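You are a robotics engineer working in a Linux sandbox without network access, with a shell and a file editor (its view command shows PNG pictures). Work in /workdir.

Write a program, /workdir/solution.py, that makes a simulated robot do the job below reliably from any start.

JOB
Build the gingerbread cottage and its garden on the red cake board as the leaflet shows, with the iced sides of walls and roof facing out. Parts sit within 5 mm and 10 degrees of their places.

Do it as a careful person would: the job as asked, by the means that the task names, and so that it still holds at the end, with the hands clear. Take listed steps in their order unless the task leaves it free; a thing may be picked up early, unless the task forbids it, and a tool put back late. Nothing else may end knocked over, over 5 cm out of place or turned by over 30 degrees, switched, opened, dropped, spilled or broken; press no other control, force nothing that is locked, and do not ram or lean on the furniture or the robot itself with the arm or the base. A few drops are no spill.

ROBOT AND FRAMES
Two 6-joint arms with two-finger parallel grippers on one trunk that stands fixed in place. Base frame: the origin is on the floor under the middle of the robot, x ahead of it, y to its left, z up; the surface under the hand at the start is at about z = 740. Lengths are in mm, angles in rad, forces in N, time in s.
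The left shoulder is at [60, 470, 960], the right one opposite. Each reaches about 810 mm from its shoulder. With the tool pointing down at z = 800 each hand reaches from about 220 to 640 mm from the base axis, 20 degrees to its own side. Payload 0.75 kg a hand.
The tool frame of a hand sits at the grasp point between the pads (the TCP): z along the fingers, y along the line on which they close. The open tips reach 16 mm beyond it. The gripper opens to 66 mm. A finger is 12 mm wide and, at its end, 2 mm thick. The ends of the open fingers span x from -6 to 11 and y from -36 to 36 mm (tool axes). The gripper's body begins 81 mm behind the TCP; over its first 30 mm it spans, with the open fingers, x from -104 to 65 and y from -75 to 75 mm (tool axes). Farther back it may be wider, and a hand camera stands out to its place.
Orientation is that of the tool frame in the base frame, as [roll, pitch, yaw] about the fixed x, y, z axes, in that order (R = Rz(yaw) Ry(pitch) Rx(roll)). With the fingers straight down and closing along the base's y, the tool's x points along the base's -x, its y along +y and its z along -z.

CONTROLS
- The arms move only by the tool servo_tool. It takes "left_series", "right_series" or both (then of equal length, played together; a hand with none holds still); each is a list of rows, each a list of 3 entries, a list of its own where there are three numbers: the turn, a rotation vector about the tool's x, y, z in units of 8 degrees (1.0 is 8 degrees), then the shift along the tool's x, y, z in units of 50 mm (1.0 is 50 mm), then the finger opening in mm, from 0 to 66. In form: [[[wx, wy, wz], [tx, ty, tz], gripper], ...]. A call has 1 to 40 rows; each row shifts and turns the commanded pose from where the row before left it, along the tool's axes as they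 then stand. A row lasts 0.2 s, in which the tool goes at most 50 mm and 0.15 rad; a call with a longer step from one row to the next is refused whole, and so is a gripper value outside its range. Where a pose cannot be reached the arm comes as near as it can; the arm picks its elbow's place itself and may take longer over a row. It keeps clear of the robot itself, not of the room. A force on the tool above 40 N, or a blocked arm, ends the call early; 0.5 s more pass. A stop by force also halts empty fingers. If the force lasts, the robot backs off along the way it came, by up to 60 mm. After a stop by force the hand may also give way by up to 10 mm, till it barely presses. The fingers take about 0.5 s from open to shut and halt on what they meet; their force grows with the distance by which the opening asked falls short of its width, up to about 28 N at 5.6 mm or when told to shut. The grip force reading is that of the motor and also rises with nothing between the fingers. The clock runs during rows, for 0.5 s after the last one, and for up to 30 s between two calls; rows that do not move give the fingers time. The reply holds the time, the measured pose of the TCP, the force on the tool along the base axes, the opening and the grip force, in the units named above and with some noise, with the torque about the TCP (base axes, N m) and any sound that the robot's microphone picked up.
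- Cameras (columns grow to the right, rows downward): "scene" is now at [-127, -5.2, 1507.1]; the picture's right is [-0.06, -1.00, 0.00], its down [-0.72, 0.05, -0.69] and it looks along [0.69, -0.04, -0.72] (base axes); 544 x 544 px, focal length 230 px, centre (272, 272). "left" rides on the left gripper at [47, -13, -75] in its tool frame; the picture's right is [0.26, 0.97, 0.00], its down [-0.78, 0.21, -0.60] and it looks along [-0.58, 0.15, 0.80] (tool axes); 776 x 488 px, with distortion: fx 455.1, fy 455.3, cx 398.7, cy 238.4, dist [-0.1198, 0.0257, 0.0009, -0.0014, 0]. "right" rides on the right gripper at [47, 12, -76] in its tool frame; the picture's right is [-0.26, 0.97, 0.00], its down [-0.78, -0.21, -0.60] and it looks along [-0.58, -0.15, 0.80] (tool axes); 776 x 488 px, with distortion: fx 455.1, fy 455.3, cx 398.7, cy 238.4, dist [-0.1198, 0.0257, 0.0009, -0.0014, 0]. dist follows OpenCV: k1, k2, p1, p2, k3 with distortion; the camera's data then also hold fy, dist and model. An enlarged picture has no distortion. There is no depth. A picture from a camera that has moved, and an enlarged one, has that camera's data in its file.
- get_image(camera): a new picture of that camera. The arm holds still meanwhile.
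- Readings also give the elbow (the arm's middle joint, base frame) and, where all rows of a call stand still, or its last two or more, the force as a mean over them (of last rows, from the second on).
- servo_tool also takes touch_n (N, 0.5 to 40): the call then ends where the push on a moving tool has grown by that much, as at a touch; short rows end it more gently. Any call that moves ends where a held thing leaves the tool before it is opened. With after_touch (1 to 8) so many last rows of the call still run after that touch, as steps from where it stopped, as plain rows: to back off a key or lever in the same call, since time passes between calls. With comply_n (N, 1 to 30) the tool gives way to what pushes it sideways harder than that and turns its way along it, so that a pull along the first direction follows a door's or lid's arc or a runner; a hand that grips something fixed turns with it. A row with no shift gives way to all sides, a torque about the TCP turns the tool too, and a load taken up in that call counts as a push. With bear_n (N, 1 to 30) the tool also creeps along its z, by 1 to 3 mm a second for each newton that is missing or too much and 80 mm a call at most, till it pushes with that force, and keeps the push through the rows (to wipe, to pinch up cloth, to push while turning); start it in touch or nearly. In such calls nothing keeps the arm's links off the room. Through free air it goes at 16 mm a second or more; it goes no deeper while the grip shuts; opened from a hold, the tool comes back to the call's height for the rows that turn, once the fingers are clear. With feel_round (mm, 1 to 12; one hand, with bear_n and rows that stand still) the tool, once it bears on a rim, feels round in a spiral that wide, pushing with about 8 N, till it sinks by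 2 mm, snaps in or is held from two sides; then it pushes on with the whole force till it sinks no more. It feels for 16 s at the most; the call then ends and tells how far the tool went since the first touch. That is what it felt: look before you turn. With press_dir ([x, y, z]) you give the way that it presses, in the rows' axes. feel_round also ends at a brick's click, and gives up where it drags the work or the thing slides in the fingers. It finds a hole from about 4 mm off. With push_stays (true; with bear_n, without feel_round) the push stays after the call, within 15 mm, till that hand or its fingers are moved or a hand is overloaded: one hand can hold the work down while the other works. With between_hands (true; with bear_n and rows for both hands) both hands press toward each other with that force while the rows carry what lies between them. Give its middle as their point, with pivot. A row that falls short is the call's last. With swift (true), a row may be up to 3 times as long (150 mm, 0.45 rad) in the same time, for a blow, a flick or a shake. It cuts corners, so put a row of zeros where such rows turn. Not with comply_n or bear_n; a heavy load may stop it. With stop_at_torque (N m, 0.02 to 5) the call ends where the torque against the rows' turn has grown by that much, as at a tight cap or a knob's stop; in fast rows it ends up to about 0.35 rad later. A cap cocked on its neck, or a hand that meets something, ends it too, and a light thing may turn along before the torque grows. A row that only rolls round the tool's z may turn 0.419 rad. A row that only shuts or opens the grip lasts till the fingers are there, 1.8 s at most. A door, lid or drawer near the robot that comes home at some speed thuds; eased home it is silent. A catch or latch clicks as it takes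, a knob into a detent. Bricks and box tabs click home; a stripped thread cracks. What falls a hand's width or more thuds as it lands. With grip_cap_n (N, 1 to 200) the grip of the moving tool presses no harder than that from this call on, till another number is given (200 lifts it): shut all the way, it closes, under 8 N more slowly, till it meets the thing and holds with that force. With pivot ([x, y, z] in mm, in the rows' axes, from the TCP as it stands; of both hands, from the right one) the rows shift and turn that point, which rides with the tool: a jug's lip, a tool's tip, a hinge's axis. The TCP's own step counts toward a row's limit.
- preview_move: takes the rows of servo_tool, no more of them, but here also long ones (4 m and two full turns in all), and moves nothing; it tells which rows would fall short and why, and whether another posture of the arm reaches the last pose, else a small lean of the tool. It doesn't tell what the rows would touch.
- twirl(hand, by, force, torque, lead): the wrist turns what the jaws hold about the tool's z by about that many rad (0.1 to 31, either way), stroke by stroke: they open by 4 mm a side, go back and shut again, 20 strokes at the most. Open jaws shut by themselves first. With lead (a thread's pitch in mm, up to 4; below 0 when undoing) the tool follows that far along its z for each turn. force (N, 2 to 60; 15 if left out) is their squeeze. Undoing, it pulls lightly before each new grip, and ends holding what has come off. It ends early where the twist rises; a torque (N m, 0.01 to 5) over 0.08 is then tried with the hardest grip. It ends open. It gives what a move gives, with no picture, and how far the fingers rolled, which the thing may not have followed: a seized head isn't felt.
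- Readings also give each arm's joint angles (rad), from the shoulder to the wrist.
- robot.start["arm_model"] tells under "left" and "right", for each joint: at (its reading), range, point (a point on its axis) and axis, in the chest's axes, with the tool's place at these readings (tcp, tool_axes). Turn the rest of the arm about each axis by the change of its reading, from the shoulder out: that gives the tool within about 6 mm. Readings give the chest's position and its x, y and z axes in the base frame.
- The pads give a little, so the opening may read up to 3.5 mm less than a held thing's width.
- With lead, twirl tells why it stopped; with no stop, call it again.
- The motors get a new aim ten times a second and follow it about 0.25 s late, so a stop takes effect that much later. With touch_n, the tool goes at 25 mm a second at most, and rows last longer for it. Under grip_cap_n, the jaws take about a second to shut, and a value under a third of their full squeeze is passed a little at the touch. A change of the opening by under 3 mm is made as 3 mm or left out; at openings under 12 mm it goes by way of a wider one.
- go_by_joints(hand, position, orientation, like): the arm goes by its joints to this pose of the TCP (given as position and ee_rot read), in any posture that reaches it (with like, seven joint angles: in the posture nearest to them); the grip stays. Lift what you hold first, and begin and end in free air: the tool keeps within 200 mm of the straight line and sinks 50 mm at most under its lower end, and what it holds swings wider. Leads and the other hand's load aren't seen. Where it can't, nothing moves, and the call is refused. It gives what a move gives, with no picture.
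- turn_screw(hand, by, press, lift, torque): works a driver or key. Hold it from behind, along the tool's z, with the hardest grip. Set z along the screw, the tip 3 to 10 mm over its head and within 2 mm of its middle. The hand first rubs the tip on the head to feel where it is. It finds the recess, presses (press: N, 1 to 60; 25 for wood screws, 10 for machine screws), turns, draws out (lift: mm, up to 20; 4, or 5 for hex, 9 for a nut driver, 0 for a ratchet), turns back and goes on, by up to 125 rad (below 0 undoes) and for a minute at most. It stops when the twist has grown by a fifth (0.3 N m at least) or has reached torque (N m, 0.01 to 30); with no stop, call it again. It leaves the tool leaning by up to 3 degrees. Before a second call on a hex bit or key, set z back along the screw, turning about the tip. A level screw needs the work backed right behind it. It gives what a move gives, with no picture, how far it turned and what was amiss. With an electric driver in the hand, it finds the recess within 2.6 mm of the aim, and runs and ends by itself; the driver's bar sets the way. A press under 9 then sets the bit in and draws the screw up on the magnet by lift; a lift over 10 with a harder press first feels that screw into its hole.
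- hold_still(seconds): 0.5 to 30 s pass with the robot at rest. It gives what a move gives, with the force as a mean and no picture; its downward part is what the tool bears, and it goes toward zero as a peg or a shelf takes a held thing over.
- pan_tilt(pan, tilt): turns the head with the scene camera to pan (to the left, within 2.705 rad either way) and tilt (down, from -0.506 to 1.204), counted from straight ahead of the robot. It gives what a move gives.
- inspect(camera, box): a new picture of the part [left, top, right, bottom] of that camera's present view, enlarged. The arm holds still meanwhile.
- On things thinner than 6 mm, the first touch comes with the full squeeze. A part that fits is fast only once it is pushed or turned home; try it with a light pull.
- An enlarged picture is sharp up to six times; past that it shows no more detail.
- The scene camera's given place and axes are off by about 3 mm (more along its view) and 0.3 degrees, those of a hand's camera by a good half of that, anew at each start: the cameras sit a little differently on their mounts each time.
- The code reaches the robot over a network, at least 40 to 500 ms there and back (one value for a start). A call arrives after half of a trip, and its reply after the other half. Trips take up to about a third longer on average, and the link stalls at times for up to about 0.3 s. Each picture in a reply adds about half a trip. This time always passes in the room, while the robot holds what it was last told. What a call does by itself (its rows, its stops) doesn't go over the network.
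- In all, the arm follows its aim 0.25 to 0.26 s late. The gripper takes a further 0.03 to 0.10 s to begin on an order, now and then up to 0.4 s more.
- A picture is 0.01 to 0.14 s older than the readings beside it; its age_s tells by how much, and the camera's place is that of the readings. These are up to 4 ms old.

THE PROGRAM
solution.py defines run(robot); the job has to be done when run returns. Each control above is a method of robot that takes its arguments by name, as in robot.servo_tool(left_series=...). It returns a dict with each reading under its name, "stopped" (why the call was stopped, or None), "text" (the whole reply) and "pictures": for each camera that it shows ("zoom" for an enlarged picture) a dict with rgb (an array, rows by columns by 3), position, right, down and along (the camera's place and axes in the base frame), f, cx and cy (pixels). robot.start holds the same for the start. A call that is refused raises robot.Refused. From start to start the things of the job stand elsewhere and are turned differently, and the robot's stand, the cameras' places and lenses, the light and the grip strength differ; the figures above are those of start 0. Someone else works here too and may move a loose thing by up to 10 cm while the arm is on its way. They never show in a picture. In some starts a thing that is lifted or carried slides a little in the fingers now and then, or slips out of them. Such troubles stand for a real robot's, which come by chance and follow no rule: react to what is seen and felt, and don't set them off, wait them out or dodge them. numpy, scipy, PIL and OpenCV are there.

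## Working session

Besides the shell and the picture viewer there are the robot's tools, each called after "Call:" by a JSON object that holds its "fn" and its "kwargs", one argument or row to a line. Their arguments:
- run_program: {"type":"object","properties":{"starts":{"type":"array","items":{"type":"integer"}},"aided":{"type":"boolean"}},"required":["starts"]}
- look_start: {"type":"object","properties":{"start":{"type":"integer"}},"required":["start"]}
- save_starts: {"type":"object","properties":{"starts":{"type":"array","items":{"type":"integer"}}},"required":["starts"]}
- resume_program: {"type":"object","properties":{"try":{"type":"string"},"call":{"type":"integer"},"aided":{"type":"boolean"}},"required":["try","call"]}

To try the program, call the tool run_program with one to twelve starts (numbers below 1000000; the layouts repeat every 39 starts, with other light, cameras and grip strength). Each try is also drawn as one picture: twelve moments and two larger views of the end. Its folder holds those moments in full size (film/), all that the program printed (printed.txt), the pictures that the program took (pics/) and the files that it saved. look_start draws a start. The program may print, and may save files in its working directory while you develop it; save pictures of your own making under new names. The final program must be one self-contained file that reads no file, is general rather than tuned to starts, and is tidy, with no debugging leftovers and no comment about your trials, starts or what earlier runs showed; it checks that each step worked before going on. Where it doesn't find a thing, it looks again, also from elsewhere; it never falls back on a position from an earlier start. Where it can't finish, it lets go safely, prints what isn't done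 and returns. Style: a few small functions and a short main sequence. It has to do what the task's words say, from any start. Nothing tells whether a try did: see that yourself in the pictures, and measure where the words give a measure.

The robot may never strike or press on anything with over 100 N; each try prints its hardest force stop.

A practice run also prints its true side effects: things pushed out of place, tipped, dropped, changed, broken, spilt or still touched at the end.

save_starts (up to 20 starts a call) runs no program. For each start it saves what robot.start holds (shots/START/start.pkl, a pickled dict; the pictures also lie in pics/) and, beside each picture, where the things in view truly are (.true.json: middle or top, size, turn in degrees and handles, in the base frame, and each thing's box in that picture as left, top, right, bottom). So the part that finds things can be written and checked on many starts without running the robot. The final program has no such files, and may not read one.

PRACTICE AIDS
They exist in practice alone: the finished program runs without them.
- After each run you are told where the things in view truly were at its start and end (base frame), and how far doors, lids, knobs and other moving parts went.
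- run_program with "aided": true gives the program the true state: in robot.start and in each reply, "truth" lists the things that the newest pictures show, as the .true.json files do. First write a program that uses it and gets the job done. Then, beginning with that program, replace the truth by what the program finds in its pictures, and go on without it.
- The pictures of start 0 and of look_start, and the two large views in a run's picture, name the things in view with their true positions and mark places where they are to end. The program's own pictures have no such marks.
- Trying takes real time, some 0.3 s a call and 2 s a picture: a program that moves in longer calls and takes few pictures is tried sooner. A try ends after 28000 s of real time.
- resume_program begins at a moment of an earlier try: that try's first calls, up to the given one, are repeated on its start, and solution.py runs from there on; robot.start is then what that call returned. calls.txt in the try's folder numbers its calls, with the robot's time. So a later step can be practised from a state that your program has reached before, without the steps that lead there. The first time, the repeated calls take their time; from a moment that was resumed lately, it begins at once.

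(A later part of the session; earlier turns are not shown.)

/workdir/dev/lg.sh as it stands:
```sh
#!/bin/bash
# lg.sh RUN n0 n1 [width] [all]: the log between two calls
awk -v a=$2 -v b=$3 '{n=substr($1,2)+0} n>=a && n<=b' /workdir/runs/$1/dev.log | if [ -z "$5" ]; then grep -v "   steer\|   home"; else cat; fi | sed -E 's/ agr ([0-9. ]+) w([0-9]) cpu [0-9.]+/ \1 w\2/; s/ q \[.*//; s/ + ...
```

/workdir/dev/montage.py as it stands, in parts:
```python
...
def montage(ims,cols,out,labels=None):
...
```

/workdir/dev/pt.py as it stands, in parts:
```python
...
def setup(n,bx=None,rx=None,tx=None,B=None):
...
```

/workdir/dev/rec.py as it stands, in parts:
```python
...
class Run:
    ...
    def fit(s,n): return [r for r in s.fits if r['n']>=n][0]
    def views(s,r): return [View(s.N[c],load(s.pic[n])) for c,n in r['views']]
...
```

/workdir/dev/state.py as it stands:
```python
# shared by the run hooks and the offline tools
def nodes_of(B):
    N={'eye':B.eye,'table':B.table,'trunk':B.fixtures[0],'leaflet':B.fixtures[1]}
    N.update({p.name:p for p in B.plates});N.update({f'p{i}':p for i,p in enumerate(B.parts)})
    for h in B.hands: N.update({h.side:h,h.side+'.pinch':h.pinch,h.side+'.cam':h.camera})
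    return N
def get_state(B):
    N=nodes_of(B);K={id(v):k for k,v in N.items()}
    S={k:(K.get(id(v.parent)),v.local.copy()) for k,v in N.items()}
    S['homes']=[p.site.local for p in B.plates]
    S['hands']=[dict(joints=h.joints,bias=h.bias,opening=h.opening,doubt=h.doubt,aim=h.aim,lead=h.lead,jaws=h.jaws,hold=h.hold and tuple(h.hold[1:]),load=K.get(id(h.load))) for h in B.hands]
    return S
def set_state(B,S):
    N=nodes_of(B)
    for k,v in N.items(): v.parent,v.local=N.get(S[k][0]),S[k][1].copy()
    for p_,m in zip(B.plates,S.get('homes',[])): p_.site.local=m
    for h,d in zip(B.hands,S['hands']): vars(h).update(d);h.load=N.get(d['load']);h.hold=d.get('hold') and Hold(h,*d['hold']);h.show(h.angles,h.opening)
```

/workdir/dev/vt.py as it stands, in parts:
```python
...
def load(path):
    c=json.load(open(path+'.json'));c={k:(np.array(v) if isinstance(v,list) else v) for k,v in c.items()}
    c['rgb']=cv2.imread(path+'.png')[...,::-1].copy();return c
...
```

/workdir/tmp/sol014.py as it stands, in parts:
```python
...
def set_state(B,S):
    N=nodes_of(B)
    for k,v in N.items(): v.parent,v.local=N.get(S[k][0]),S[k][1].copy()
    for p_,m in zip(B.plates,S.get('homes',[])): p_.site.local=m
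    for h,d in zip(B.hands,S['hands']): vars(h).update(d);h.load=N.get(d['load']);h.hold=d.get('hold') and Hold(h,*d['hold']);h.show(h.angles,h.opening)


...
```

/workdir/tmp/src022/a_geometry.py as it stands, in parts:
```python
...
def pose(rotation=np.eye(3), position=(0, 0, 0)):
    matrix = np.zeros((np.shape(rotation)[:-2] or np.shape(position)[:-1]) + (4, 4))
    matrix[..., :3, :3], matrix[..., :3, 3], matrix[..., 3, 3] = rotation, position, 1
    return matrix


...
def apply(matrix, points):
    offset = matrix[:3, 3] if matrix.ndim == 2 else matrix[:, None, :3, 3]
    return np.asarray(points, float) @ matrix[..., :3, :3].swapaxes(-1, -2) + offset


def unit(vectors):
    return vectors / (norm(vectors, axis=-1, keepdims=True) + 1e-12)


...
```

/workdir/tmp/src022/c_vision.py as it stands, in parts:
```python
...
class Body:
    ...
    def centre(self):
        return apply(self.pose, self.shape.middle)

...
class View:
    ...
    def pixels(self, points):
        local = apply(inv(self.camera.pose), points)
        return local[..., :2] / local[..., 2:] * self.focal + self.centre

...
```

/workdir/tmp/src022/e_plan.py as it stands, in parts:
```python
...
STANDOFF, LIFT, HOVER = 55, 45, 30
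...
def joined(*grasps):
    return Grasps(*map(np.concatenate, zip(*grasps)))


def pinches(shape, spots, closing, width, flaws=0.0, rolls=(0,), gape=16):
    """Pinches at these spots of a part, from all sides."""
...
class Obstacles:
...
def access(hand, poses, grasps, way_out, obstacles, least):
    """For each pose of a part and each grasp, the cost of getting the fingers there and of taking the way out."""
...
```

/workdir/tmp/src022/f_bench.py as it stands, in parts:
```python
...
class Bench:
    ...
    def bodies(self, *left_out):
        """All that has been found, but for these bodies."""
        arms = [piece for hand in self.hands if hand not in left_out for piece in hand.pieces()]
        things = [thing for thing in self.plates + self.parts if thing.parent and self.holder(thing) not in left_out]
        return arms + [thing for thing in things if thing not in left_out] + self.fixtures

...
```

```bash
cd /workdir; dev/lg.sh 022_start71 1160 1250 260 all; python dev/rec.py 022_start71 raw 4 0.55 1176 1180 1193 1204 1209 1220 1247
```

```text
1160 fit rack sup 0.87 0.91 w1 moved [-0. 0.6 0. 0.1 -0. 0.1] 
1160 plate rack at [518.2 301. ] off home [0.7 1.4 0.1 0.2 0. 0.7]
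1161 fit tray sup 0.90 0.94 w1 moved [-0.1 0. 0. -0. -0. 0.1] 
1161 plate tray at [516.1 -277.3] off home [-0.1 0. 0.1 -0. -0.1 0.1]
1162 fit lollipop sup 0.94 0.83 w1 moved [-0. 0.4 0. 0.2 -0.2 -0.2] est-true [-6.7 -0.5 0.1] tilt 1
1162 misfit h -0.5 max -0.5 aside 1.2
1162 ===== 11 lollipop 352s [-0.9 -0.1 -0.6 0.2 0.5 4.9]
1163 fit lollipop sup 0.65 0.92 w1 moved [0.5 -0.1 0. -0.3 0.5 0.6] est-true [-7.6 0.2 0.2] tilt 81
1163 misfit h 1.9 max 1.9 aside 120.5
1163 plan lollipop right cost 1.5 pad [0. 0. 33.] w 5 STOPOVER [377.8 -273.9 755.2] [0.9 -0.4 0.2] cpu 15.8
1163 pick_up lollipop
1165 travel right to [479.8 -185.8 826. ] z [-1. -2. -10.] left [4.6 -0.1 2.9 -0.2 -0.6 0.3]
1167 fit lollipop sup 0.70 0.90 0.90 w1 moved [-0.1 -0.3 0.1 -1.4 0. -1.1] right [0.1 -6. -2.4 0.3 -0.4 -0. ] est-true [-7.7 -0.1 0.3] tilt 81
1168 steer right [-6.5 1. -32.9 -1.4 1.1 -1.3] left [-2.4 -0.8 -5.8 -0.5 0.5 -0.1] calls 1
1170 home right left [-0. -0. -1.4 -0.3 -0.2 0. ] calls 3
1172 fit lollipop sup 0.72 0.89 0.90 w1 moved [-0.2 0.1 0.1 0. -0.4 0.1] right [-0.2 0.2 -0.5 0.2 -0.1 0.1] est-true [-8. -0. 0.4] tilt 81
1173 steer right [-1.2 -4.4 -19.6 0.1 -0.1 0. ] left [0.8 0.8 0.4 0.1 0.1 -0.1] calls 1
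1174 home right left [0. 0. -0.2 -0.1 0.3 -0.1] calls 2
1176 fit lollipop sup 0.74 0.88 0.83 w1 moved [0.2 -0.3 0.1 0.7 0.1 0.4] right [0.1 -0.1 -0.3 -0.1 -0.1 0.2] est-true [-7.8 -0.3 0.5] tilt 81
1177 shut right 3.8
1178 steer right [0. 0. 45. -0. 0. 0.] left [-0.8 -1.3 0.5 -0.3 0. -0. ] calls 1
1180 fit lollipop sup 0.68 0.89 0.83 w1 moved [-0.1 -0.2 2.2 2.1 -0.8 0.1] right [0. -0.2 1. 0. -0.1 -0.1] right.pinch [-0.3 -0.1 -1.1 -0.2 2.2 -0.2] est-true [-6.8 -0.4 0.5] tilt 82
1180 plan lollipop right cost 0.3 pad [1.1 0.1 32.8] w 5 STOPOVER [377.7 -273.9 755.2] [0.9 -0.4 0.2] cpu 16.9
1180 ease_in lollipop right site
1181 travel right to [408.1 -287.7 801.4] z [2. -1. -10.] left [0.4 1.6 3.4 0.5 -0.6 0.1]
1182 travel left to [296.4 -22.6 876.3] z [5. -4. -8.] left [-1.2 -2.2 5.9 0.1 -1.3 -0.4]
1185 fit lollipop sup 0.65 0.76 0.91 0.85 w1 moved [4.8 3.9 1.6 -0.2 2. -3.8] left [-3.8 -3.6 -0.1 0. -0.1 -0.4] right [5.5 3.4 0.8 -0.2 -0. 0.1] right.pinch [0.7 0.2 -0.8 1.6 1.8 3.6] est-true [-7.3 -0.1 0.8] tilt 84
1186 steer right [-4.9 -4.7 -21.8 -1.1 -1.1 3.6] left [-0.6 0.6 -0.3 -0.1 0.2 -0.1] calls 1
1190 home right left [-1.1 -2.3 -0.3 -0.8 0.3 -0.2] calls 5
1193 fit lollipop sup 0.66 0.76 0.90 0.81 w1 moved [-0. 0.5 0.2 -0.1 0.6 0.4] left [0.1 0.1 -0.1 0.1 0. 0. ] right [0.5 0.2 -0.1 -0.1 -0.1 0. ] right.pinch [0.5 0.2 -0.4 0.1 0.7 -0.4] est-true [-8.2 0.2 1.8] tilt 82
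1193 misfit h 11.7 max 12.1 aside 2.8
1194 steer right [0.9 1.7 -5.9 -0.1 -0.5 -0.5] left [0.8 0.5 0.6 0.1 -0. 0.2] calls 1
1197 home right left [0. -0.2 0.5 -0.1 0.1 -0. ] calls 4
1200 fit lollipop sup 0.64 0.73 0.87 0.80 w1 moved [-0.1 0.5 0.3 0.1 0.2 -1. ] left [0.2 -0. 0.2 -0. 0. -0. ] right [0.4 -0.1 -0.3 -0. 0. -0.1] right.pinch [0.6 0.3 -0.7 0.1 0.2 0.9] est-true [-8.2 1.3 1.7] tilt 82
1200 misfit h 6.7 max 6.9 aside 0.8
1200 misfit h 6.7 max 6.9 aside 0.8
1201 steer right [0.2 -0.2 -7.8 -0.3 -0.2 1. ] left [-0.3 0.1 2.8 0. -0.2 -0.1] calls 1
1204 fit lollipop sup 0.60 0.75 0.85 0.80 w1 moved [0.2 -0.4 -0.5 -0.1 -0.1 -0.3] left [-0. 0.2 -0. 0. -0. -0. ] right [-0.3 -0.1 -0.3 -0. -0. 0.1] right.pinch [-0.5 -0.1 0.3 0.1 -0.1 0.4] est-true [-8.1 0.8 2.2] tilt 81
1204 misfit h 1.3 max 1.4 aside 0.5
1204 let_go right
1206 steer right [-11.8 6.2 53.4 -0. -0. -0. ] left [0.3 -0.9 -2.8 0.1 0.2 0. ] calls 1
1209 fit lollipop sup 0.76 0.80 0.89 0.91 w1 moved [0.5 -0.7 -0.5 -11.8 4.2 2.9] left [0. 0.3 0.1 -0. 0. -0. ] right [0.2 1.4 2.4 0.3 -0.1 0. ] est-true [-7.6 0. 1.7] tilt 81
1210 fit lollipop sup 0.59 0.79 w1 moved [0.4 0.1 0. -0.6 -0.3 1.3] est-true [-7.2 0.1 1.8] tilt 81
1211 travel left to [300. 470. 1010.] z [-0. -0. -10.] left [1.8 -1.5 -3.1 -1.2 -0.1 -0.2]
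1212 travel right to [300. -470. 1010.] z [-0. -0. -10.] left [-1.6 0.7 -4.2 0.1 0.7 -0.3]
1213 fit board sup 0.93 0.92 w1 moved [-0. -0. -0. 0. -0. 0.] 
1213 plate board at [442.2 10.8] off home [-85.3 -3.7 -0. -0. 0. -0.6]
1214 fit rack sup 0.88 0.92 w1 moved [0. 0.1 0. 0.1 0. -0. ] 
1214 plate rack at [518.2 301.1] off home [0.7 1.5 0.1 0.2 0. 0.7]
1215 fit tray sup 0.88 0.94 w1 moved [0.1 0. 0. -0. 0. 0. ] 
1215 plate tray at [516.1 -277.3] off home [-0.1 0. 0.1 -0.1 -0.1 0.1]
1216 fit lollipop sup 0.62 0.84 w1 moved [-0.3 -0.9 -0. 1. 0.2 -1.5] est-true [-7.8 -1. 1.8] tilt 81
1218 travel right to [410.5 -468.7 837.6] z [-4. 5. -7.] left [-0.3 3.5 1.3 -0.2 0.3 0.5]
1220 fit board sup 0.51 0.88 0.77 w1 moved [0. 0. 0. -0. 0. -0.] right [-4. -7.9 -3.1 0.6 -0.2 0. ] 
1220 identify lollipop True at [406.8 -288.9 759.8] tilt 82 on tray cpu 4.8 est-true [-7.2 -0.9 0.8] tilt 81 lollipop
1220 misfit h 3.6 max 3.6 aside 198.1
1220 plan lollipop right cost 0.6 pad [0. 0. 52.5] w 21 cpu 3.3
1220 pick_up lollipop
1222 travel right to [436.4 -300.7 828.9] z [-1. 1. -10.] left [4.1 -4.1 -1. -0.1 0. -0. ]
1224 fit lollipop sup 0.66 0.83 0.87 w1 moved [0.5 0.1 0. -1.5 0.3 0.2] right [-1.5 7.8 2.1 0.5 -0.1 -0.3] est-true [-6.7 -0.8 0.9] tilt 81
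1225 steer right [-5.3 -0.5 -33.7 -1.9 0.4 0.5] left [-0.3 0.5 1.7 0. -0.3 -0.2] calls 1
1227 home right left [-0.2 0.5 -1.1 0. -0.2 0. ] calls 3
1229 fit lollipop sup 0.65 0.80 0.86 w1 moved [0.1 0.2 0. -0.9 -0.4 0. ] right [-0.4 0.3 -0.7 0.1 -0.1 0.1] est-true [-6.6 -0.7 0.9] tilt 81
1231 home right left [0.5 0.1 -0.2 1. 0. 0. ] calls 2
1233 fit lollipop sup 0.64 0.79 0.85 w1 moved [0. -0.1 0. -1. -0.1 0. ] right [0. -0.1 -0.3 -0. 0. -0.1] est-true [-6.6 -0.8 0.9] tilt 81
1235 home right left [0.1 -0.3 0.9 0.8 -0.1 0.1] calls 2
1237 fit lollipop sup 0.62 0.79 0.85 w1 moved [-0. 0.1 0. -0.8 -0. 0. ] right [0. 0.2 0. -0. -0.1 -0.1] est-true [-6.7 -0.6 0.9] tilt 81
1238 steer right [-1.4 0.7 -12.7 -1.5 0.2 -0. ] left [-0.3 1.4 -0.9 0.1 0.3 -0.2] calls 1
1241 home right left [0.4 0.5 -1. -0.1 0.1 0. ] calls 4
1243 fit lollipop sup 0.60 0.79 0.81 w1 moved [-0. -0.2 -0.1 0.1 0.1 -0.9] right [0.1 0.1 -0.6 -0.1 -0. -0.1] est-true [-6.7 -0.8 0.9] tilt 81
1244 home right left [-0.1 0.4 0.9 -0.4 0.1 0.6] calls 1
1246 fit lollipop sup 0.64 0.78 0.84 w1 moved [-0.2 -0.7 -0.1 1.8 -0.7 -3.8] right [-0.2 -0. 0.2 -0.1 0.1 -0. ] est-true [-6.9 -1.5 0.8] tilt 81
1247 home right left [0.3 0. 0.5 -1.6 1.7 1. ] calls 1
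1248 shut right 15.6
1250 steer right [9.8 -5.4 52.8 3.9 -1.1 3.9] left [-0.2 -0.8 -1.8 -0.2 -0. 0.2] calls 1
1250 SETBACK pick_up the fingers missed the lollipop
1250 SETBACK the fingers missed the lollipop
```

View /workdir/tmp/a.png

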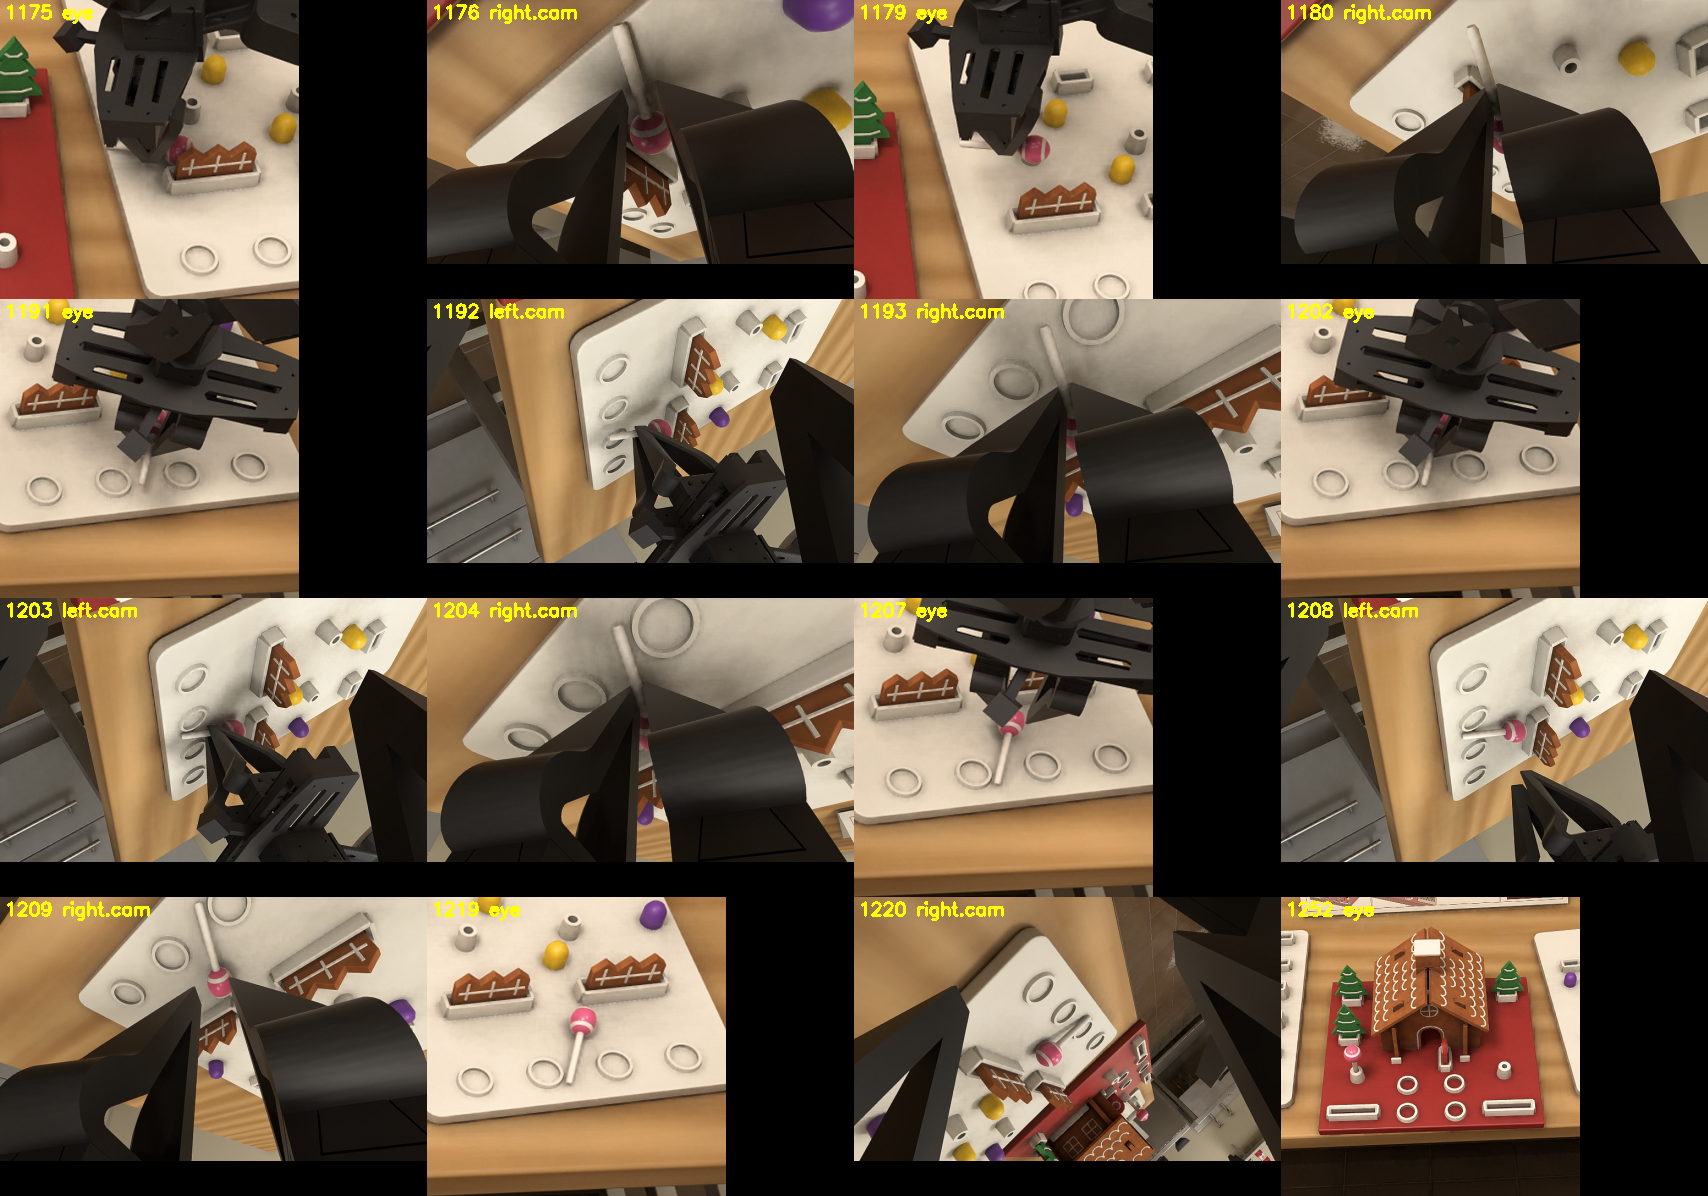

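```bash
cd /workdir; cat > dev/crop.py <<'E'
# crop.py RUN partindex half cols n... : crops round a part in the views of these fits
import sys;sys.path.insert(0,'/workdir/dev')
argv=sys.argv;sys.argv=argv[:1]
from rec import *
R=Run(argv[1]);k=int(argv[2]);half=float(argv[3]);ims=[];labs=[]
for a in argv[5:]:
    r=R.fit(int(a));set_state(R.B,r['post']);P=R.B.parts[k]
    for v,(c,n) in zip(R.views(r),r['views']):
        u=v.pixels(P.centre);d=apply(inv(v.camera.pose),P.centre)[2];h=half*v.focal/d;S=320
        M=np.array([[S/2/h,0,S/2-u[0]*S/2/h],[0,S/2/h,S/2-u[1]*S/2/h]])
        ims.append(cv2.warpAffine(v.rgb[...,::-1].copy(),M,(S,S),flags=cv2.INTER_CUBIC));labs.append(f'{n} {c}')
montage(ims,int(argv[4]),'/workdir/tmp/a.png',labs)
E
python dev/crop.py 022_start71 12 45 5 1163 1172 1176 1180 1185 1193 1204 1209 1220; grep -n "1177\|1178\|118[0-9]\|119[0-9]\|120[0-6]" runs/022_start71/calls.txt | head -40 | cut -c1-200
```

```text
678:678 1178.1 s servo_tool
679:679 1184.4 s servo_tool
680:680 1184.7 s inspect
681:681 1186.4 s servo_tool
682:682 1191.3 s servo_tool
683:683 1191.6 s inspect
684:684 1192.0 s inspect
685:685 1195.0 s servo_tool
686:686 1196.5 s servo_tool
687:687 1197.7 s servo_tool
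688:688 1198.0 s inspect
689:689 1198.4 s inspect
690:690 1201.0 s servo_tool
691:691 1202.4 s servo_tool
692:692 1203.5 s servo_tool
693:693 1204.7 s servo_tool
694:694 1205.9 s servo_tool
695:695 1206.2 s inspect
696:696 1206.6 s inspect
1177:1177 1956.8 s servo_tool
1178:1178 1959.5 s servo_tool
1180:1180 1960.2 s inspect
1181:1181 1982.5 s servo_tool
1182:1182 1989.2 s servo_tool
1183:1183 1989.4 s inspect
1184:1184 1989.8 s inspect
1185:1185 1990.2 s inspect
1186:1186 1992.9 s servo_tool
1187:1187 1994.2 s servo_tool
1188:1188 1995.4 s servo_tool
1189:1189 1996.6 s servo_tool
1190:1190 1997.9 s servo_tool
1191:1191 1998.2 s inspect
1192:1192 1998.6 s inspect
1193:1193 1999.0 s inspect
1194:1194 2000.9 s servo_tool
1195:1195 2002.1 s servo_tool
1196:1196 2003.2 s servo_tool
1197:1197 2004.4 s servo_tool
1198:1198 2004.7 s inspect
```

View /workdir/tmp/a.png

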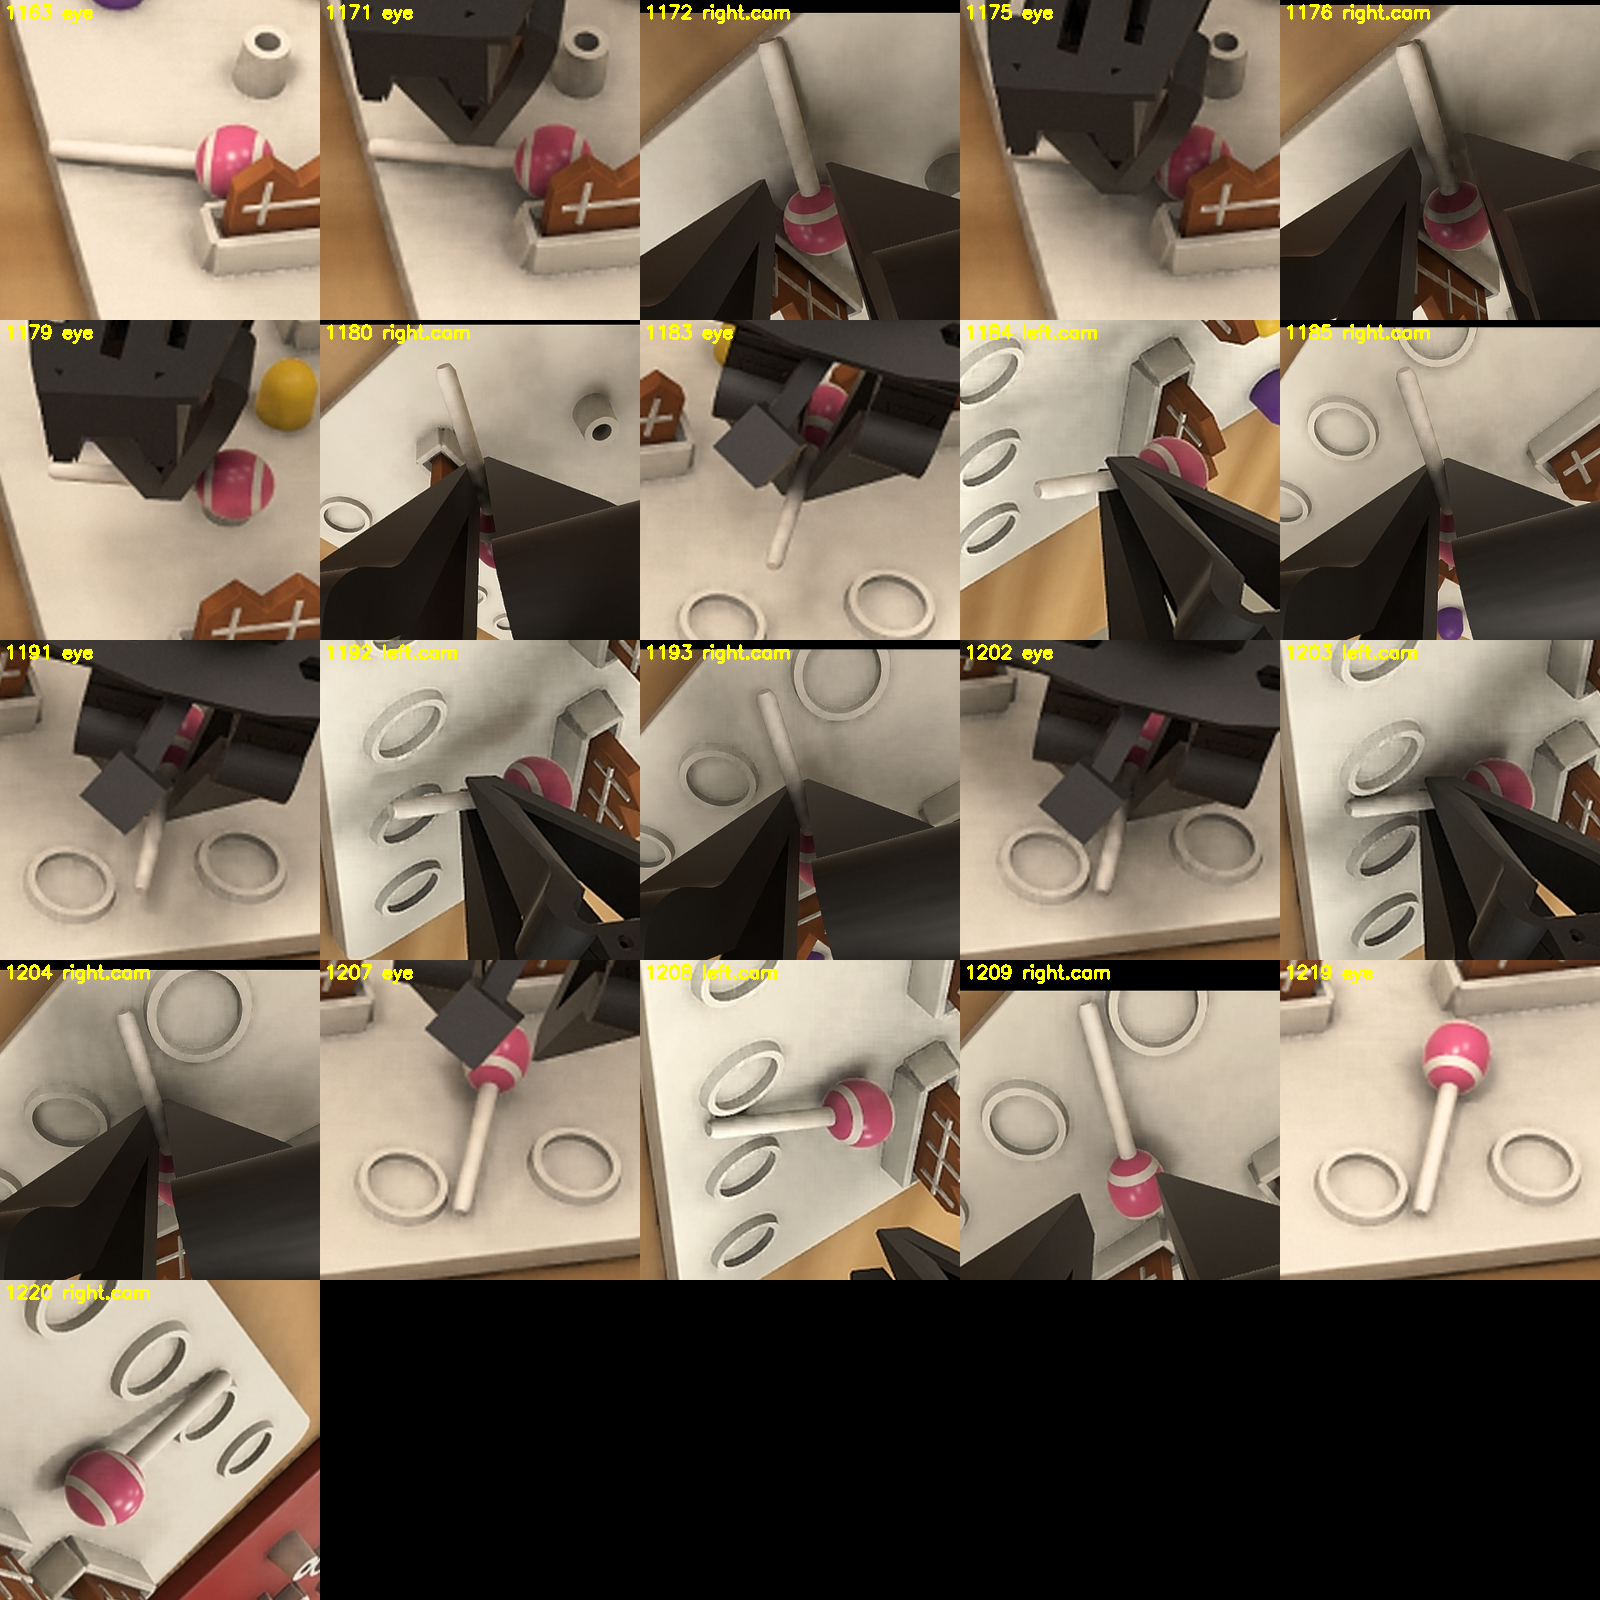

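```bash
cd /workdir; cat dev/pt.py; cat dev/hooks.py; grep -h "plan lollipop.*w 5 " runs/02[012]*/dev.log | wc -l;  grep -l "plan lollipop.*w 5 " runs/0[12]*/dev.log
```

```text
import sys;sys.path.insert(0,'/workdir/dev')
from lib import *
np.set_printoptions(precision=2,suppress=True,linewidth=200)
use(globals(),'abcdefg')
class R:
    Refused=KeyError
    def __init__(s,n): s.start=pickle.load(open(f'/workdir/shots/{n}/start.pkl','rb'))
LAY=pickle.load(open('/workdir/dev/layouts.pkl','rb'))
def setup(n,bx=None,rx=None,tx=None,B=None):
    B=B or Bench(R(n));L=LAY[n];b=L['board'].copy();b[:2,3]=np.round((b[:2,3]-[35,15])/50)*50+[35,15]
    B.fixtures[1].local=b.copy();r=L['rack'].copy();t=L['tray'].copy()
    if bx: b[0,3]=min(b[0,3],bx)
    if rx: r[0,3]=min(r[0,3],rx)
    if tx: t[0,3]=min(t[0,3],tx)
    for p_,m in zip(B.plates,(b,r,t)): p_.put(m,B.table);p_.site.local=m
    def place(part,t):
        part.put(shift(*t['centre'])@turn(Z,t['yaw'])@turn(Y,t['tilt'])@shift(*-part.shape.middle),B.table)
    lol=[t for t in L['truth'] if 'lolli' in t['name']];gum=[t for t in L['truth'] if 'gum' in t['name']]
    for part,t in zip([p_ for p_ in B.parts if 'lolli' in p_.name],lol): place(part,t)
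    for part,t in zip([p_ for p_ in B.parts if 'gum' in p_.name],gum): place(part,t)
    return B
def report(B,part):
    try: plan,site=B.plan(part,part.site)
    except Setback:
        return 'XX'
        pk=min(access(h,part.pose@part.turns,part.grasps,LIFT*Z,P.obstacles).min() for h in B.hands);e=min(v.min() for v in P.endings.values())
        return 'XX('+'p'*bool(pk==np.inf)+'e'*bool(e==np.inf)+')'
    return plan.hold.hand.side[0]+('>' if plan.taker else '')+(f'S{np.degrees(np.arccos(site.pose[2,2].clip(-1,1))):.0f}:' if site is not part.site else '')+f'{plan.cost:.1f}'
if __name__=='__main__':
    lim=eval(sys.argv[2])
    for n in eval(sys.argv[1]):
        t0=time.time();B=setup(n,*lim);o=[]
        for part in B.parts:
            if part.parent: o.append(part.name.split()[0][:4]+':'+report(B,part))
            part.put(part.site.pose,B.board)
        print(n,B.board.pose[:2,3],' '.join(o),f'{time.time()-t0:.0f}s',flush=True)


# ================================================================ DEV HOOKS
import pickle as _pk, time as _tm, traceback as _tb, os as _os, functools as _ft
cv2.setNumThreads(1)
np.set_printoptions(precision=1,suppress=True,linewidth=250)
_D=dict(n=0,t=0,B=None,truth=None,log=None,pk=None)
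def _say(*a):
    print(f"[{_D['n']} {_D['t']:.0f}s]",*a,file=_D['log'],flush=True)
def _rec(**k): _pk.dump(dict(k,n=_D['n'],t=_D['t']),_D['pk']);_D['pk'].flush()
class _Robot:
    def __init__(s,r): s.r=r;s.start=r.start;s.Refused=r.Refused
    def __getattr__(s,name):
        def call(**k):
            r=getattr(s.r,name)(**k);_D['n']+=1;_D['t']=r.get('t',_D['t'])
            if r.get('truth'): _D['truth']=r['truth']
            for p_ in r['pictures'].values(): p_['n']=_D['n']
            odd=[l for l in r['text'].split('\n') if any(w in l for w in('heard','stopped','reach','body'))]
            if odd: _say('!!',odd)
            if name!='inspect': _rec(kind='call',name=name,r={a:b for a,b in r.items() if a not in('pictures','text','truth')},aims=[h.aim for h in _D['B'].hands] if _D['B'] else None,ways=[h.lead for h in _D['B'].hands] if _D['B'] else None,side=[a[0] for a in k if 'series' in a])
            return r
        return call
def _wrap(owner,name,around):
    f=owner[name] if isinstance(owner,dict) else getattr(owner,name)
    g=_ft.wraps(f)(lambda *a,**k: around(f,*a,**k))
    owner.__setitem__(name,g) if isinstance(owner,dict) else setattr(owner,name,g)
def _init(f,s,*a): f(s,*a);_D['B']=s
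_wrap(Bench,'__init__',_init)
def _view(f,s,camera,picture): f(s,camera,picture);s.n=picture.get('n')
_wrap(View,'__init__',_view)
def _dev(a,b):
    d=inv(a)@b;return np.r_[b[:3,3]-a[:3,3],np.degrees(a[:3,:3]@rotation_vector(d))]
def _fit(f,views,bodies,sought,subject,steady={}):
    B=_D['B'];pre=get_state(B);K={id(v):k for k,v in nodes_of(B).items()};p0={n:n.pose for n in sought};t=_tm.process_time();s0=subject.pose@shift(*subject.shape.middle)
    fit=f(views,bodies,sought,subject,steady)
    tr=''
    if _D['truth'] and subject in B.parts and subject.parent:
        c=min(_D['truth'],key=lambda t:norm(np.array(t['centre'])-subject.centre));tr=f"est-true {subject.centre-c['centre']} tilt {c['tilt']}"
    _rec(kind='fit',pre=pre,post=get_state(B),views=[(K[id(v.camera)],v.n) for v in views],sought={K[id(n)]:s for n,s in sought.items()},steady={K[id(n)]:s for n,s in steady.items()},subject=K.get(id(subject)),truth=_D['truth'],support=fit.support(subject))
    _say(f"   fit {subject.name} sup {fit.support(subject):.2f} agr",' '.join(f'{fit.agreement(v):.2f}' for v in views),f"w{fit.sigmas[0]/list(sought.values())[0][0] if sought else 0:.0f} cpu {_tm.process_time()-t:.1f}",'moved',_dev(s0,subject.pose@shift(*subject.shape.middle)),
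         ' '.join(f'{K[id(n)]} {_dev(p0[n],n.pose) if n in B.hands else _dev(pre[K[id(n)]][1],n.local)}' for n in sought if n is not subject),tr)
    return fit
_wrap(globals(),'careful_fit',_fit)
def _fp(f,s,plate):
    r=f(s,plate);_say(f'plate {plate.name} at {plate.pose[:2,3]} off home {_dev(plate.site.pose,plate.pose)}');return r
_wrap(Bench,'find_plate',_fp)
def _steer(f,s,target,*a,**k):
    d=_dev(s.pose,target);n=_D['n'];f(s,target,*a,**k);_say(f'   steer {s.side} {d} left {_dev(target,s.pose)} calls {_D["n"]-n}')
_wrap(Hand,'steer',_steer)
def _home(f,s,target,points=PAD[None],*a):
    n=_D['n'];f(s,target,points,*a);m=shift(*points.mean(0));_say(f'   home {s.side} left {_dev(target@m,s.pose@m)} calls {_D["n"]-n}')
_wrap(Hand,'home_in',_home)
def _travel(f,s,hand,tool,*a):
    n=_D['n'];t=_tm.process_time();f(s,hand,tool,*a)
    if n!=_D['n']: _say(f'   travel {hand.side} to {tool[:3,3]} z {np.round(tool[:3,2]*10)} left {_dev(tool,hand.pose)} q {np.round(hand.joints*10)} bias {np.degrees(hand.bias)} cpu {_tm.process_time()-t:.1f}')
_wrap(Bench,'travel',_travel)
def _plan(f,s,part,site,*a):
    t=_tm.process_time();plan,to=f(s,part,site,*a)
    if a: _say('relaxed',a);return plan,to
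    _say(f"plan {part.name} {plan.hold.hand.side} cost {plan.cost:.1f} pad {apply(plan.hold.tool,PAD)} w {plan.hold.width}",f'-> pad {apply(plan.taker.tool,PAD)}' if plan.taker else '',f'STOPOVER {to.pose[:3,3]} {to.pose[:3,2]}'*(to is not site),f'cpu {_tm.process_time()-t:.1f}');return plan,to
_wrap(Bench,'plan',_plan)
def _grip(f,s,o):
    n=_D['n'];f(s,o)
    if n!=_D['n'] and o==0: _say(f'   shut {s.side} {s.opening}')
_wrap(Hand,'grip',_grip)
def _misfit(f,*a): r=f(*a);_say(f'      misfit h {r[0].mean():.1f} max {r[0].max():.1f} aside {r[1]:.1f}');return r
_wrap(globals(),'misfit',_misfit)
def _named(f,*a,**k):
    _say(f.__name__,*[x.name for x in a if isinstance(x,Body)])
    try: return f(*a,**k)
    except Setback as e: _say('SETBACK',f.__name__,e);raise
for _n in('pick_up','hand_over','ease_in','let_go','drag','set_down'):
    if _n in globals(): _wrap(globals(),_n,_named)
def _advance(f,*a,**k):
    try: return f(*a,**k)
    except Setback as e: _say('SETBACK',e);raise
_wrap(globals(),'advance',_advance)
def _install(f,B,part,*a):
    i=B.parts.index(part)
    if ONLY is not None and i not in ONLY: return True
    t=_D['t'];r=f(B,part,*a);m=shift(*part.shape.middle);_say('=====' if _D['t']>t else '-----',i,part.name,f"{_D['t']-t:.0f}s",_dev(min(part.site.pose@part.turns,key=lambda a:gap(a,part.pose)[1])@m,part.pose@m));return r
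_wrap(globals(),'install',_install)
_wrap(Bench,'find',_advance)
def _snaps(f,s,body,hands):
    _D['views']=f(s,body,hands);_D['pre']=get_state(s);return _D['views']
_wrap(Bench,'snaps',_snaps)
def _identify(f,s,part,spot):
    t=_tm.process_time();former=(part.parent is not None,part.pose);r=f(s,part,spot);K={id(v):k for k,v in nodes_of(s).items()};tr=''
    if _D['truth']:
        c=min(_D['truth'],key=lambda t:norm(np.array(t['centre'])-part.centre));tr=f"est-true {part.centre-c['centre']} tilt {c['tilt']} {c['name']}"
    _rec(kind='fit',what='identify',spot=spot,former=former,pre=_D['pre'],post=get_state(s),views=[(K[id(v.camera)],v.n) for v in _D['views']],subject=K[id(part)],truth=_D['truth'],support=0,ok=r)
    _say(f'identify {part.name} {r} at {part.centre} tilt {np.degrees(np.arccos(part.pose[2,2])):.0f} on',part.parent and part.parent.name,f'cpu {_tm.process_time()-t:.1f}',tr);return r
_wrap(Bench,'identify',_identify)
_run=run
def run(robot):
    _D['log']=open('dev.log','w');_D['pk']=open('dev.pkl','wb');_pk.dump(robot.start,open('start.pkl','wb'))
    try: (globals().get('experiment') or _run)(_Robot(robot))
    except Exception: _say(_tb.format_exc());print(_tb.format_exc()[-700:])
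    _say('END cpu',_tm.process_time());_rec(kind='end',post=get_state(_D['B']))
16
runs/014_start3/dev.log
runs/019_start34/dev.log
runs/020_start29/dev.log
runs/020_start3/dev.log
runs/021_start29/dev.log
runs/021_start3/dev.log
runs/022_start40/dev.log
runs/022_start71/dev.log
runs/022_start77/dev.log
```

```bash
cd /workdir; cat > dev/gf.py <<'E'
import sys,pickle,glob,re,numpy as np
for d in sys.argv[1:]:
    f=open(d+'/dev.pkl','rb');R={}
    while True:
        try: r=pickle.load(f)
        except Exception: break
        if r['kind']=='call': R[r['n']]=r['r']
    out=[];name=''
    for l in open(d+'/dev.log'):
        m=re.match(r'\[(\d+) \d+s\] plan (\S+)',l)
        if m: name=m[2][:3]
        m=re.match(r'\[(\d+) \d+s\]\s+shut (\w+) ([\d.]+)',l)
        if m and int(m[1]) in R: out.append(f"{name}:{m[3]}/{R[int(m[1])][m[2]+'_grip_force']}")
    print(d,' '.join(out[:40]))
E
python dev/gf.py runs/022_start71 runs/022_start77 runs/021_start29 runs/022_start60 runs/021_start3
```

```text
runs/022_start71 :43.9/15.6 sid:3.8/16.2 sid:4.4/17.1 sid:18.7/16.6 doo:5.2/17.7 win:4.4/17.1 win:3.8/12.6 doo:5.0/17.2 roo:4.8/17.1 roo:3.8/14.2 roo:4.6/17.2 roo:4.6/16.6 chi:21.8/16.4 chi:18.8/16.0 tre:4.7/17.4 tre:4.6/13.7 tre:4.6/16.0 tre:4.0/12.3 tre:5.2/17.0 lol:18.7/16.2 lol:19.1/16.3 lol:3.8/17.2 lol:15.6/15.9 lol:15.5/15.9 lol:15.7/15.9 lol:15.6/16.0 lol:15.7/16.0 lol:15.6/15.9 lol:15.7/15.7 lol:15.8/15.5 lol:15.8/15.1 lol:15.6/15.4 lol:15.5/16.4
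runs/022_start77 sid:4.1/17.7 sid:4.4/18.0 doo:4.4/17.2 win:4.4/18.4 doo:5.1/18.3 roo:4.4/18.0 roo:4.1/18.0 chi:27.2/15.9 tre:5.1/18.0 tre:5.1/12.7 tre:4.8/18.2 tre:4.4/12.1 tre:4.8/17.7 lol:4.8/16.9 lol:18.7/16.9 lol:18.7/16.8 fen:4.4/17.0 fen:4.8/18.2 pur:15.3/16.1 pur:0.0/16.1 pur:15.0/17.3 yel:15.0/17.2 yel:15.0/16.9
runs/021_start29 pur:15.8/14.6 pur:15.2/17.4 pur:43.6/16.2 tre:5.2/16.7 tre:5.2/16.1 tre:4.8/15.6 lol:4.4/16.4 lol:18.6/15.5 fen:4.8/16.3 fen:4.2/16.9 fen:4.4/16.3 pur:15.2/15.4 pur:15.2/15.4 pur:43.8/16.3 pur:44.2/15.2 pur:43.8/15.8 yel:15.4/15.0 yel:15.0/17.3
runs/022_start60 sid:4.4/19.7 sid:4.7/19.0 doo:4.4/18.4 win:4.7/18.5 doo:5.2/18.5 roo:4.4/19.7 roo:4.9/19.2 chi:27.0/16.1 chi:26.8/16.6 chi:26.8/17.0 chi:26.8/17.1 chi:26.8/17.1 chi:26.5/17.8 chi:26.8/17.6 chi:26.5/18.1 chi:26.8/17.6 chi:26.8/16.4 chi:26.5/18.1
runs/021_start3 :43.9/16.3 tre:4.8/16.6 tre:5.1/19.7 tre:5.1/17.0 lol:4.4/16.6 lol:17.7/16.3 lol:18.7/15.5 fen:4.8/15.9 fen:5.1/20.3 pur:15.0/15.9 pur:15.0/15.7 pur:43.9/16.2 pur:43.9/15.9 pur:43.9/16.9 pur:43.9/16.5 pur:43.9/15.2 pur:43.9/16.3 pur:43.9/16.1 pur:43.9/16.0 pur:43.9/16.1 pur:43.9/16.3 pur:43.9/16.2 yel:15.0/15.4 yel:15.3/15.2
```

```bash
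cd /workdir; cat > dev/pl.py <<'E'
import sys;sys.path.insert(0,'/workdir/dev')
from pt import *
def ball(shape): return joined(*[pinches(shape, [52.5 * Z], unit(Y + slant * Z), 21, abs(slant), gape=gape) for slant, gape in ((0, 16), (0, 7), (0.4, 12), (-0.4, 12))])
for n in eval(sys.argv[1]):
    B=setup(n);o=[]
    for part in B.parts[11:13]:
        if not part.parent: o.append('none');continue
        g=ball(part.shape);obs=Obstacles(B.bodies(part,*B.hands));res=[]
        for least in (2.5,1.5,0.5,-0.5):
            res.append(min(access(h,part.pose@part.turns,g,LIFT*Z,obs,least).min() for h in B.hands))
        o.append(f'{part.centre.round()} tilt {np.degrees(np.arccos(part.pose[2,2])):.0f} '+' '.join(f'{r:.1f}' for r in res))
    print(n,' | '.join(o),flush=True)
E
python dev/pl.py "range(39)"
```

```text
0 [ 432. -262.  756.] tilt 104 0.3 0.3 0.3 0.3 | [ 720. -409.  759.] tilt 81 inf inf inf 2.2
1 [ 478. -243.  748.] tilt 81 inf inf 0.9 0.9 | [ 372. -416.  754.] tilt 100 0.7 0.7 0.7 0.7
2 [ 503. -302.  759.] tilt 81 0.3 0.3 0.3 0.3 | [ 496. -375.  759.] tilt 81 0.3 0.3 0.3 0.3
3 [ 458. -283.  759.] tilt 81 0.3 0.3 0.3 0.3 | [ 334. -370.  757.] tilt 106 1.3 0.8 0.8 0.8
4 [ 379. -327.  759.] tilt 81 inf 1.3 1.3 1.2 | [ 604. -455.  759.] tilt 79 0.3 0.3 0.3 0.3
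5 none | none
6 [ 466. -374.  759.] tilt 81 0.3 0.3 0.3 0.3 | [ 583. -451.  759.] tilt 81 0.3 0.3 0.3 0.3
7 [ 550. -206.  771.] tilt 0 0.3 0.3 0.3 0.3 | [ 539. -315.  759.] tilt 81 0.4 0.4 0.4 0.4
8 [ 565. -232.  759.] tilt 81 0.6 0.6 0.6 0.6 | [ 413. -303.  760.] tilt 84 0.4 0.4 0.4 0.4
9 [ 437. -146.  759.] tilt 81 inf inf 0.9 0.9 | [ 578. -212.  771.] tilt 0 0.3 0.3 0.3 0.3
10 [ 572. -115.  754.] tilt 99 inf inf inf 1.0 | [ 597. -270.  759.] tilt 81 0.6 0.6 0.6 0.6
11 [ 272. -409.  754.] tilt 101 inf inf 1.3 1.0 | [ 555. -497.  759.] tilt 81 0.4 0.4 0.4 0.4
12 [ 406. -172.  759.] tilt 81 0.3 0.3 0.3 0.3 | [ 542. -369.  759.] tilt 81 0.3 0.3 0.3 0.3
13 [ 461. -296.  759.] tilt 81 0.3 0.3 0.3 0.3 | [ 397. -429.  759.] tilt 81 0.7 0.7 0.7 0.7
14 [ 496. -219.  757.] tilt 73 0.3 0.3 0.3 0.3 | [ 466. -455.  753.] tilt 96 inf inf 0.9 0.9
15 [ 399. -257.  754.] tilt 67 0.4 0.4 0.4 0.4 | [ 580. -449.  759.] tilt 81 0.3 0.3 0.3 0.3
16 [ 419. -360.  759.] tilt 81 1.3 1.2 0.9 0.9 | [ 395. -536.  759.] tilt 81 0.4 0.4 0.4 0.4
17 [ 363. -261.  757.] tilt 74 0.3 0.3 0.3 0.3 | [ 537. -360.  759.] tilt 81 0.3 0.3 0.3 0.3
18 [ 435. -325.  759.] tilt 81 0.3 0.3 0.3 0.3 | [ 398. -405.  759.] tilt 81 0.4 0.4 0.4 0.4
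19 [ 326. -257.  759.] tilt 80 0.5 0.5 0.5 0.5 | [ 323. -417.  759.] tilt 79 0.6 0.6 0.6 0.6
20 [ 456. -150.  759.] tilt 81 0.3 0.3 0.3 0.3 | [ 323. -284.  759.] tilt 81 0.3 0.3 0.3 0.3
21 [ 452. -164.  759.] tilt 81 0.7 0.7 0.7 0.7 | [ 528. -215.  759.] tilt 81 inf inf inf 1.7
22 [ 354. -263.  757.] tilt 110 0.6 0.6 0.6 0.6 | [ 409. -483.  759.] tilt 114 inf inf 0.9 0.9
23 [ 551. -281.  759.] tilt 81 0.6 0.6 0.6 0.6 | [ 470. -477.  759.] tilt 81 0.3 0.3 0.3 0.3
24 [ 484. -283.  783.] tilt 0 0.3 0.3 0.3 0.3 | [ 610. -424.  759.] tilt 81 0.4 0.4 0.4 0.4
25 [ 393. -335.  761.] tilt 85 0.4 0.4 0.4 0.4 | [ 495. -476.  759.] tilt 81 1.0 0.8 0.8 0.8
26 [ 527. -189.  759.] tilt 81 0.3 0.3 0.3 0.3 | [ 659. -361.  758.] tilt 78 0.6 0.6 0.6 0.6
27 [ 422. -118.  754.] tilt 67 0.5 0.5 0.5 0.5 | [ 500. -277.  759.] tilt 81 0.5 0.5 0.5 0.5
28 [ 278. -155.  747.] tilt 81 0.3 0.3 0.3 0.3 | [ 533. -302.  759.] tilt 81 0.7 0.7 0.7 0.7
29 [ 437. -284.  760.] tilt 81 inf inf inf 1.7 | [ 549. -397.  759.] tilt 81 0.6 0.6 0.6 0.6
30 [ 503. -257.  771.] tilt 0 0.3 0.3 0.3 0.3 | [ 569. -394.  759.] tilt 81 0.7 0.7 0.7 0.7
31 [ 490. -368.  759.] tilt 81 0.4 0.4 0.4 0.4 | [ 581. -447.  759.] tilt 81 0.7 0.7 0.7 0.7
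32 [ 484. -192.  759.] tilt 81 0.3 0.3 0.3 0.3 | [ 541. -294.  759.] tilt 81 0.4 0.4 0.4 0.4
33 [ 518. -301.  759.] tilt 81 0.3 0.3 0.3 0.3 | [ 412. -477.  759.] tilt 81 0.3 0.3 0.3 0.3
34 [ 595. -254.  753.] tilt 98 inf inf 1.3 1.0 | [ 494. -494.  754.] tilt 100 0.5 0.5 0.5 0.5
35 [ 405. -297.  759.] tilt 81 0.5 0.5 0.5 0.5 | [ 442. -452.  759.] tilt 81 0.3 0.3 0.3 0.3
36 [ 394. -313.  757.] tilt 74 0.3 0.3 0.3 0.3 | [ 555. -411.  759.] tilt 81 0.3 0.3 0.3 0.3
37 [ 333. -294.  758.] tilt 77 0.3 0.3 0.3 0.3 | [ 435. -438.  759.] tilt 81 0.4 0.4 0.4 0.4
38 [399. -92. 747.] tilt 81 inf inf 0.9 0.9 | [ 402. -295.  759.] tilt 81 0.6 0.6 0.6 0.6
```

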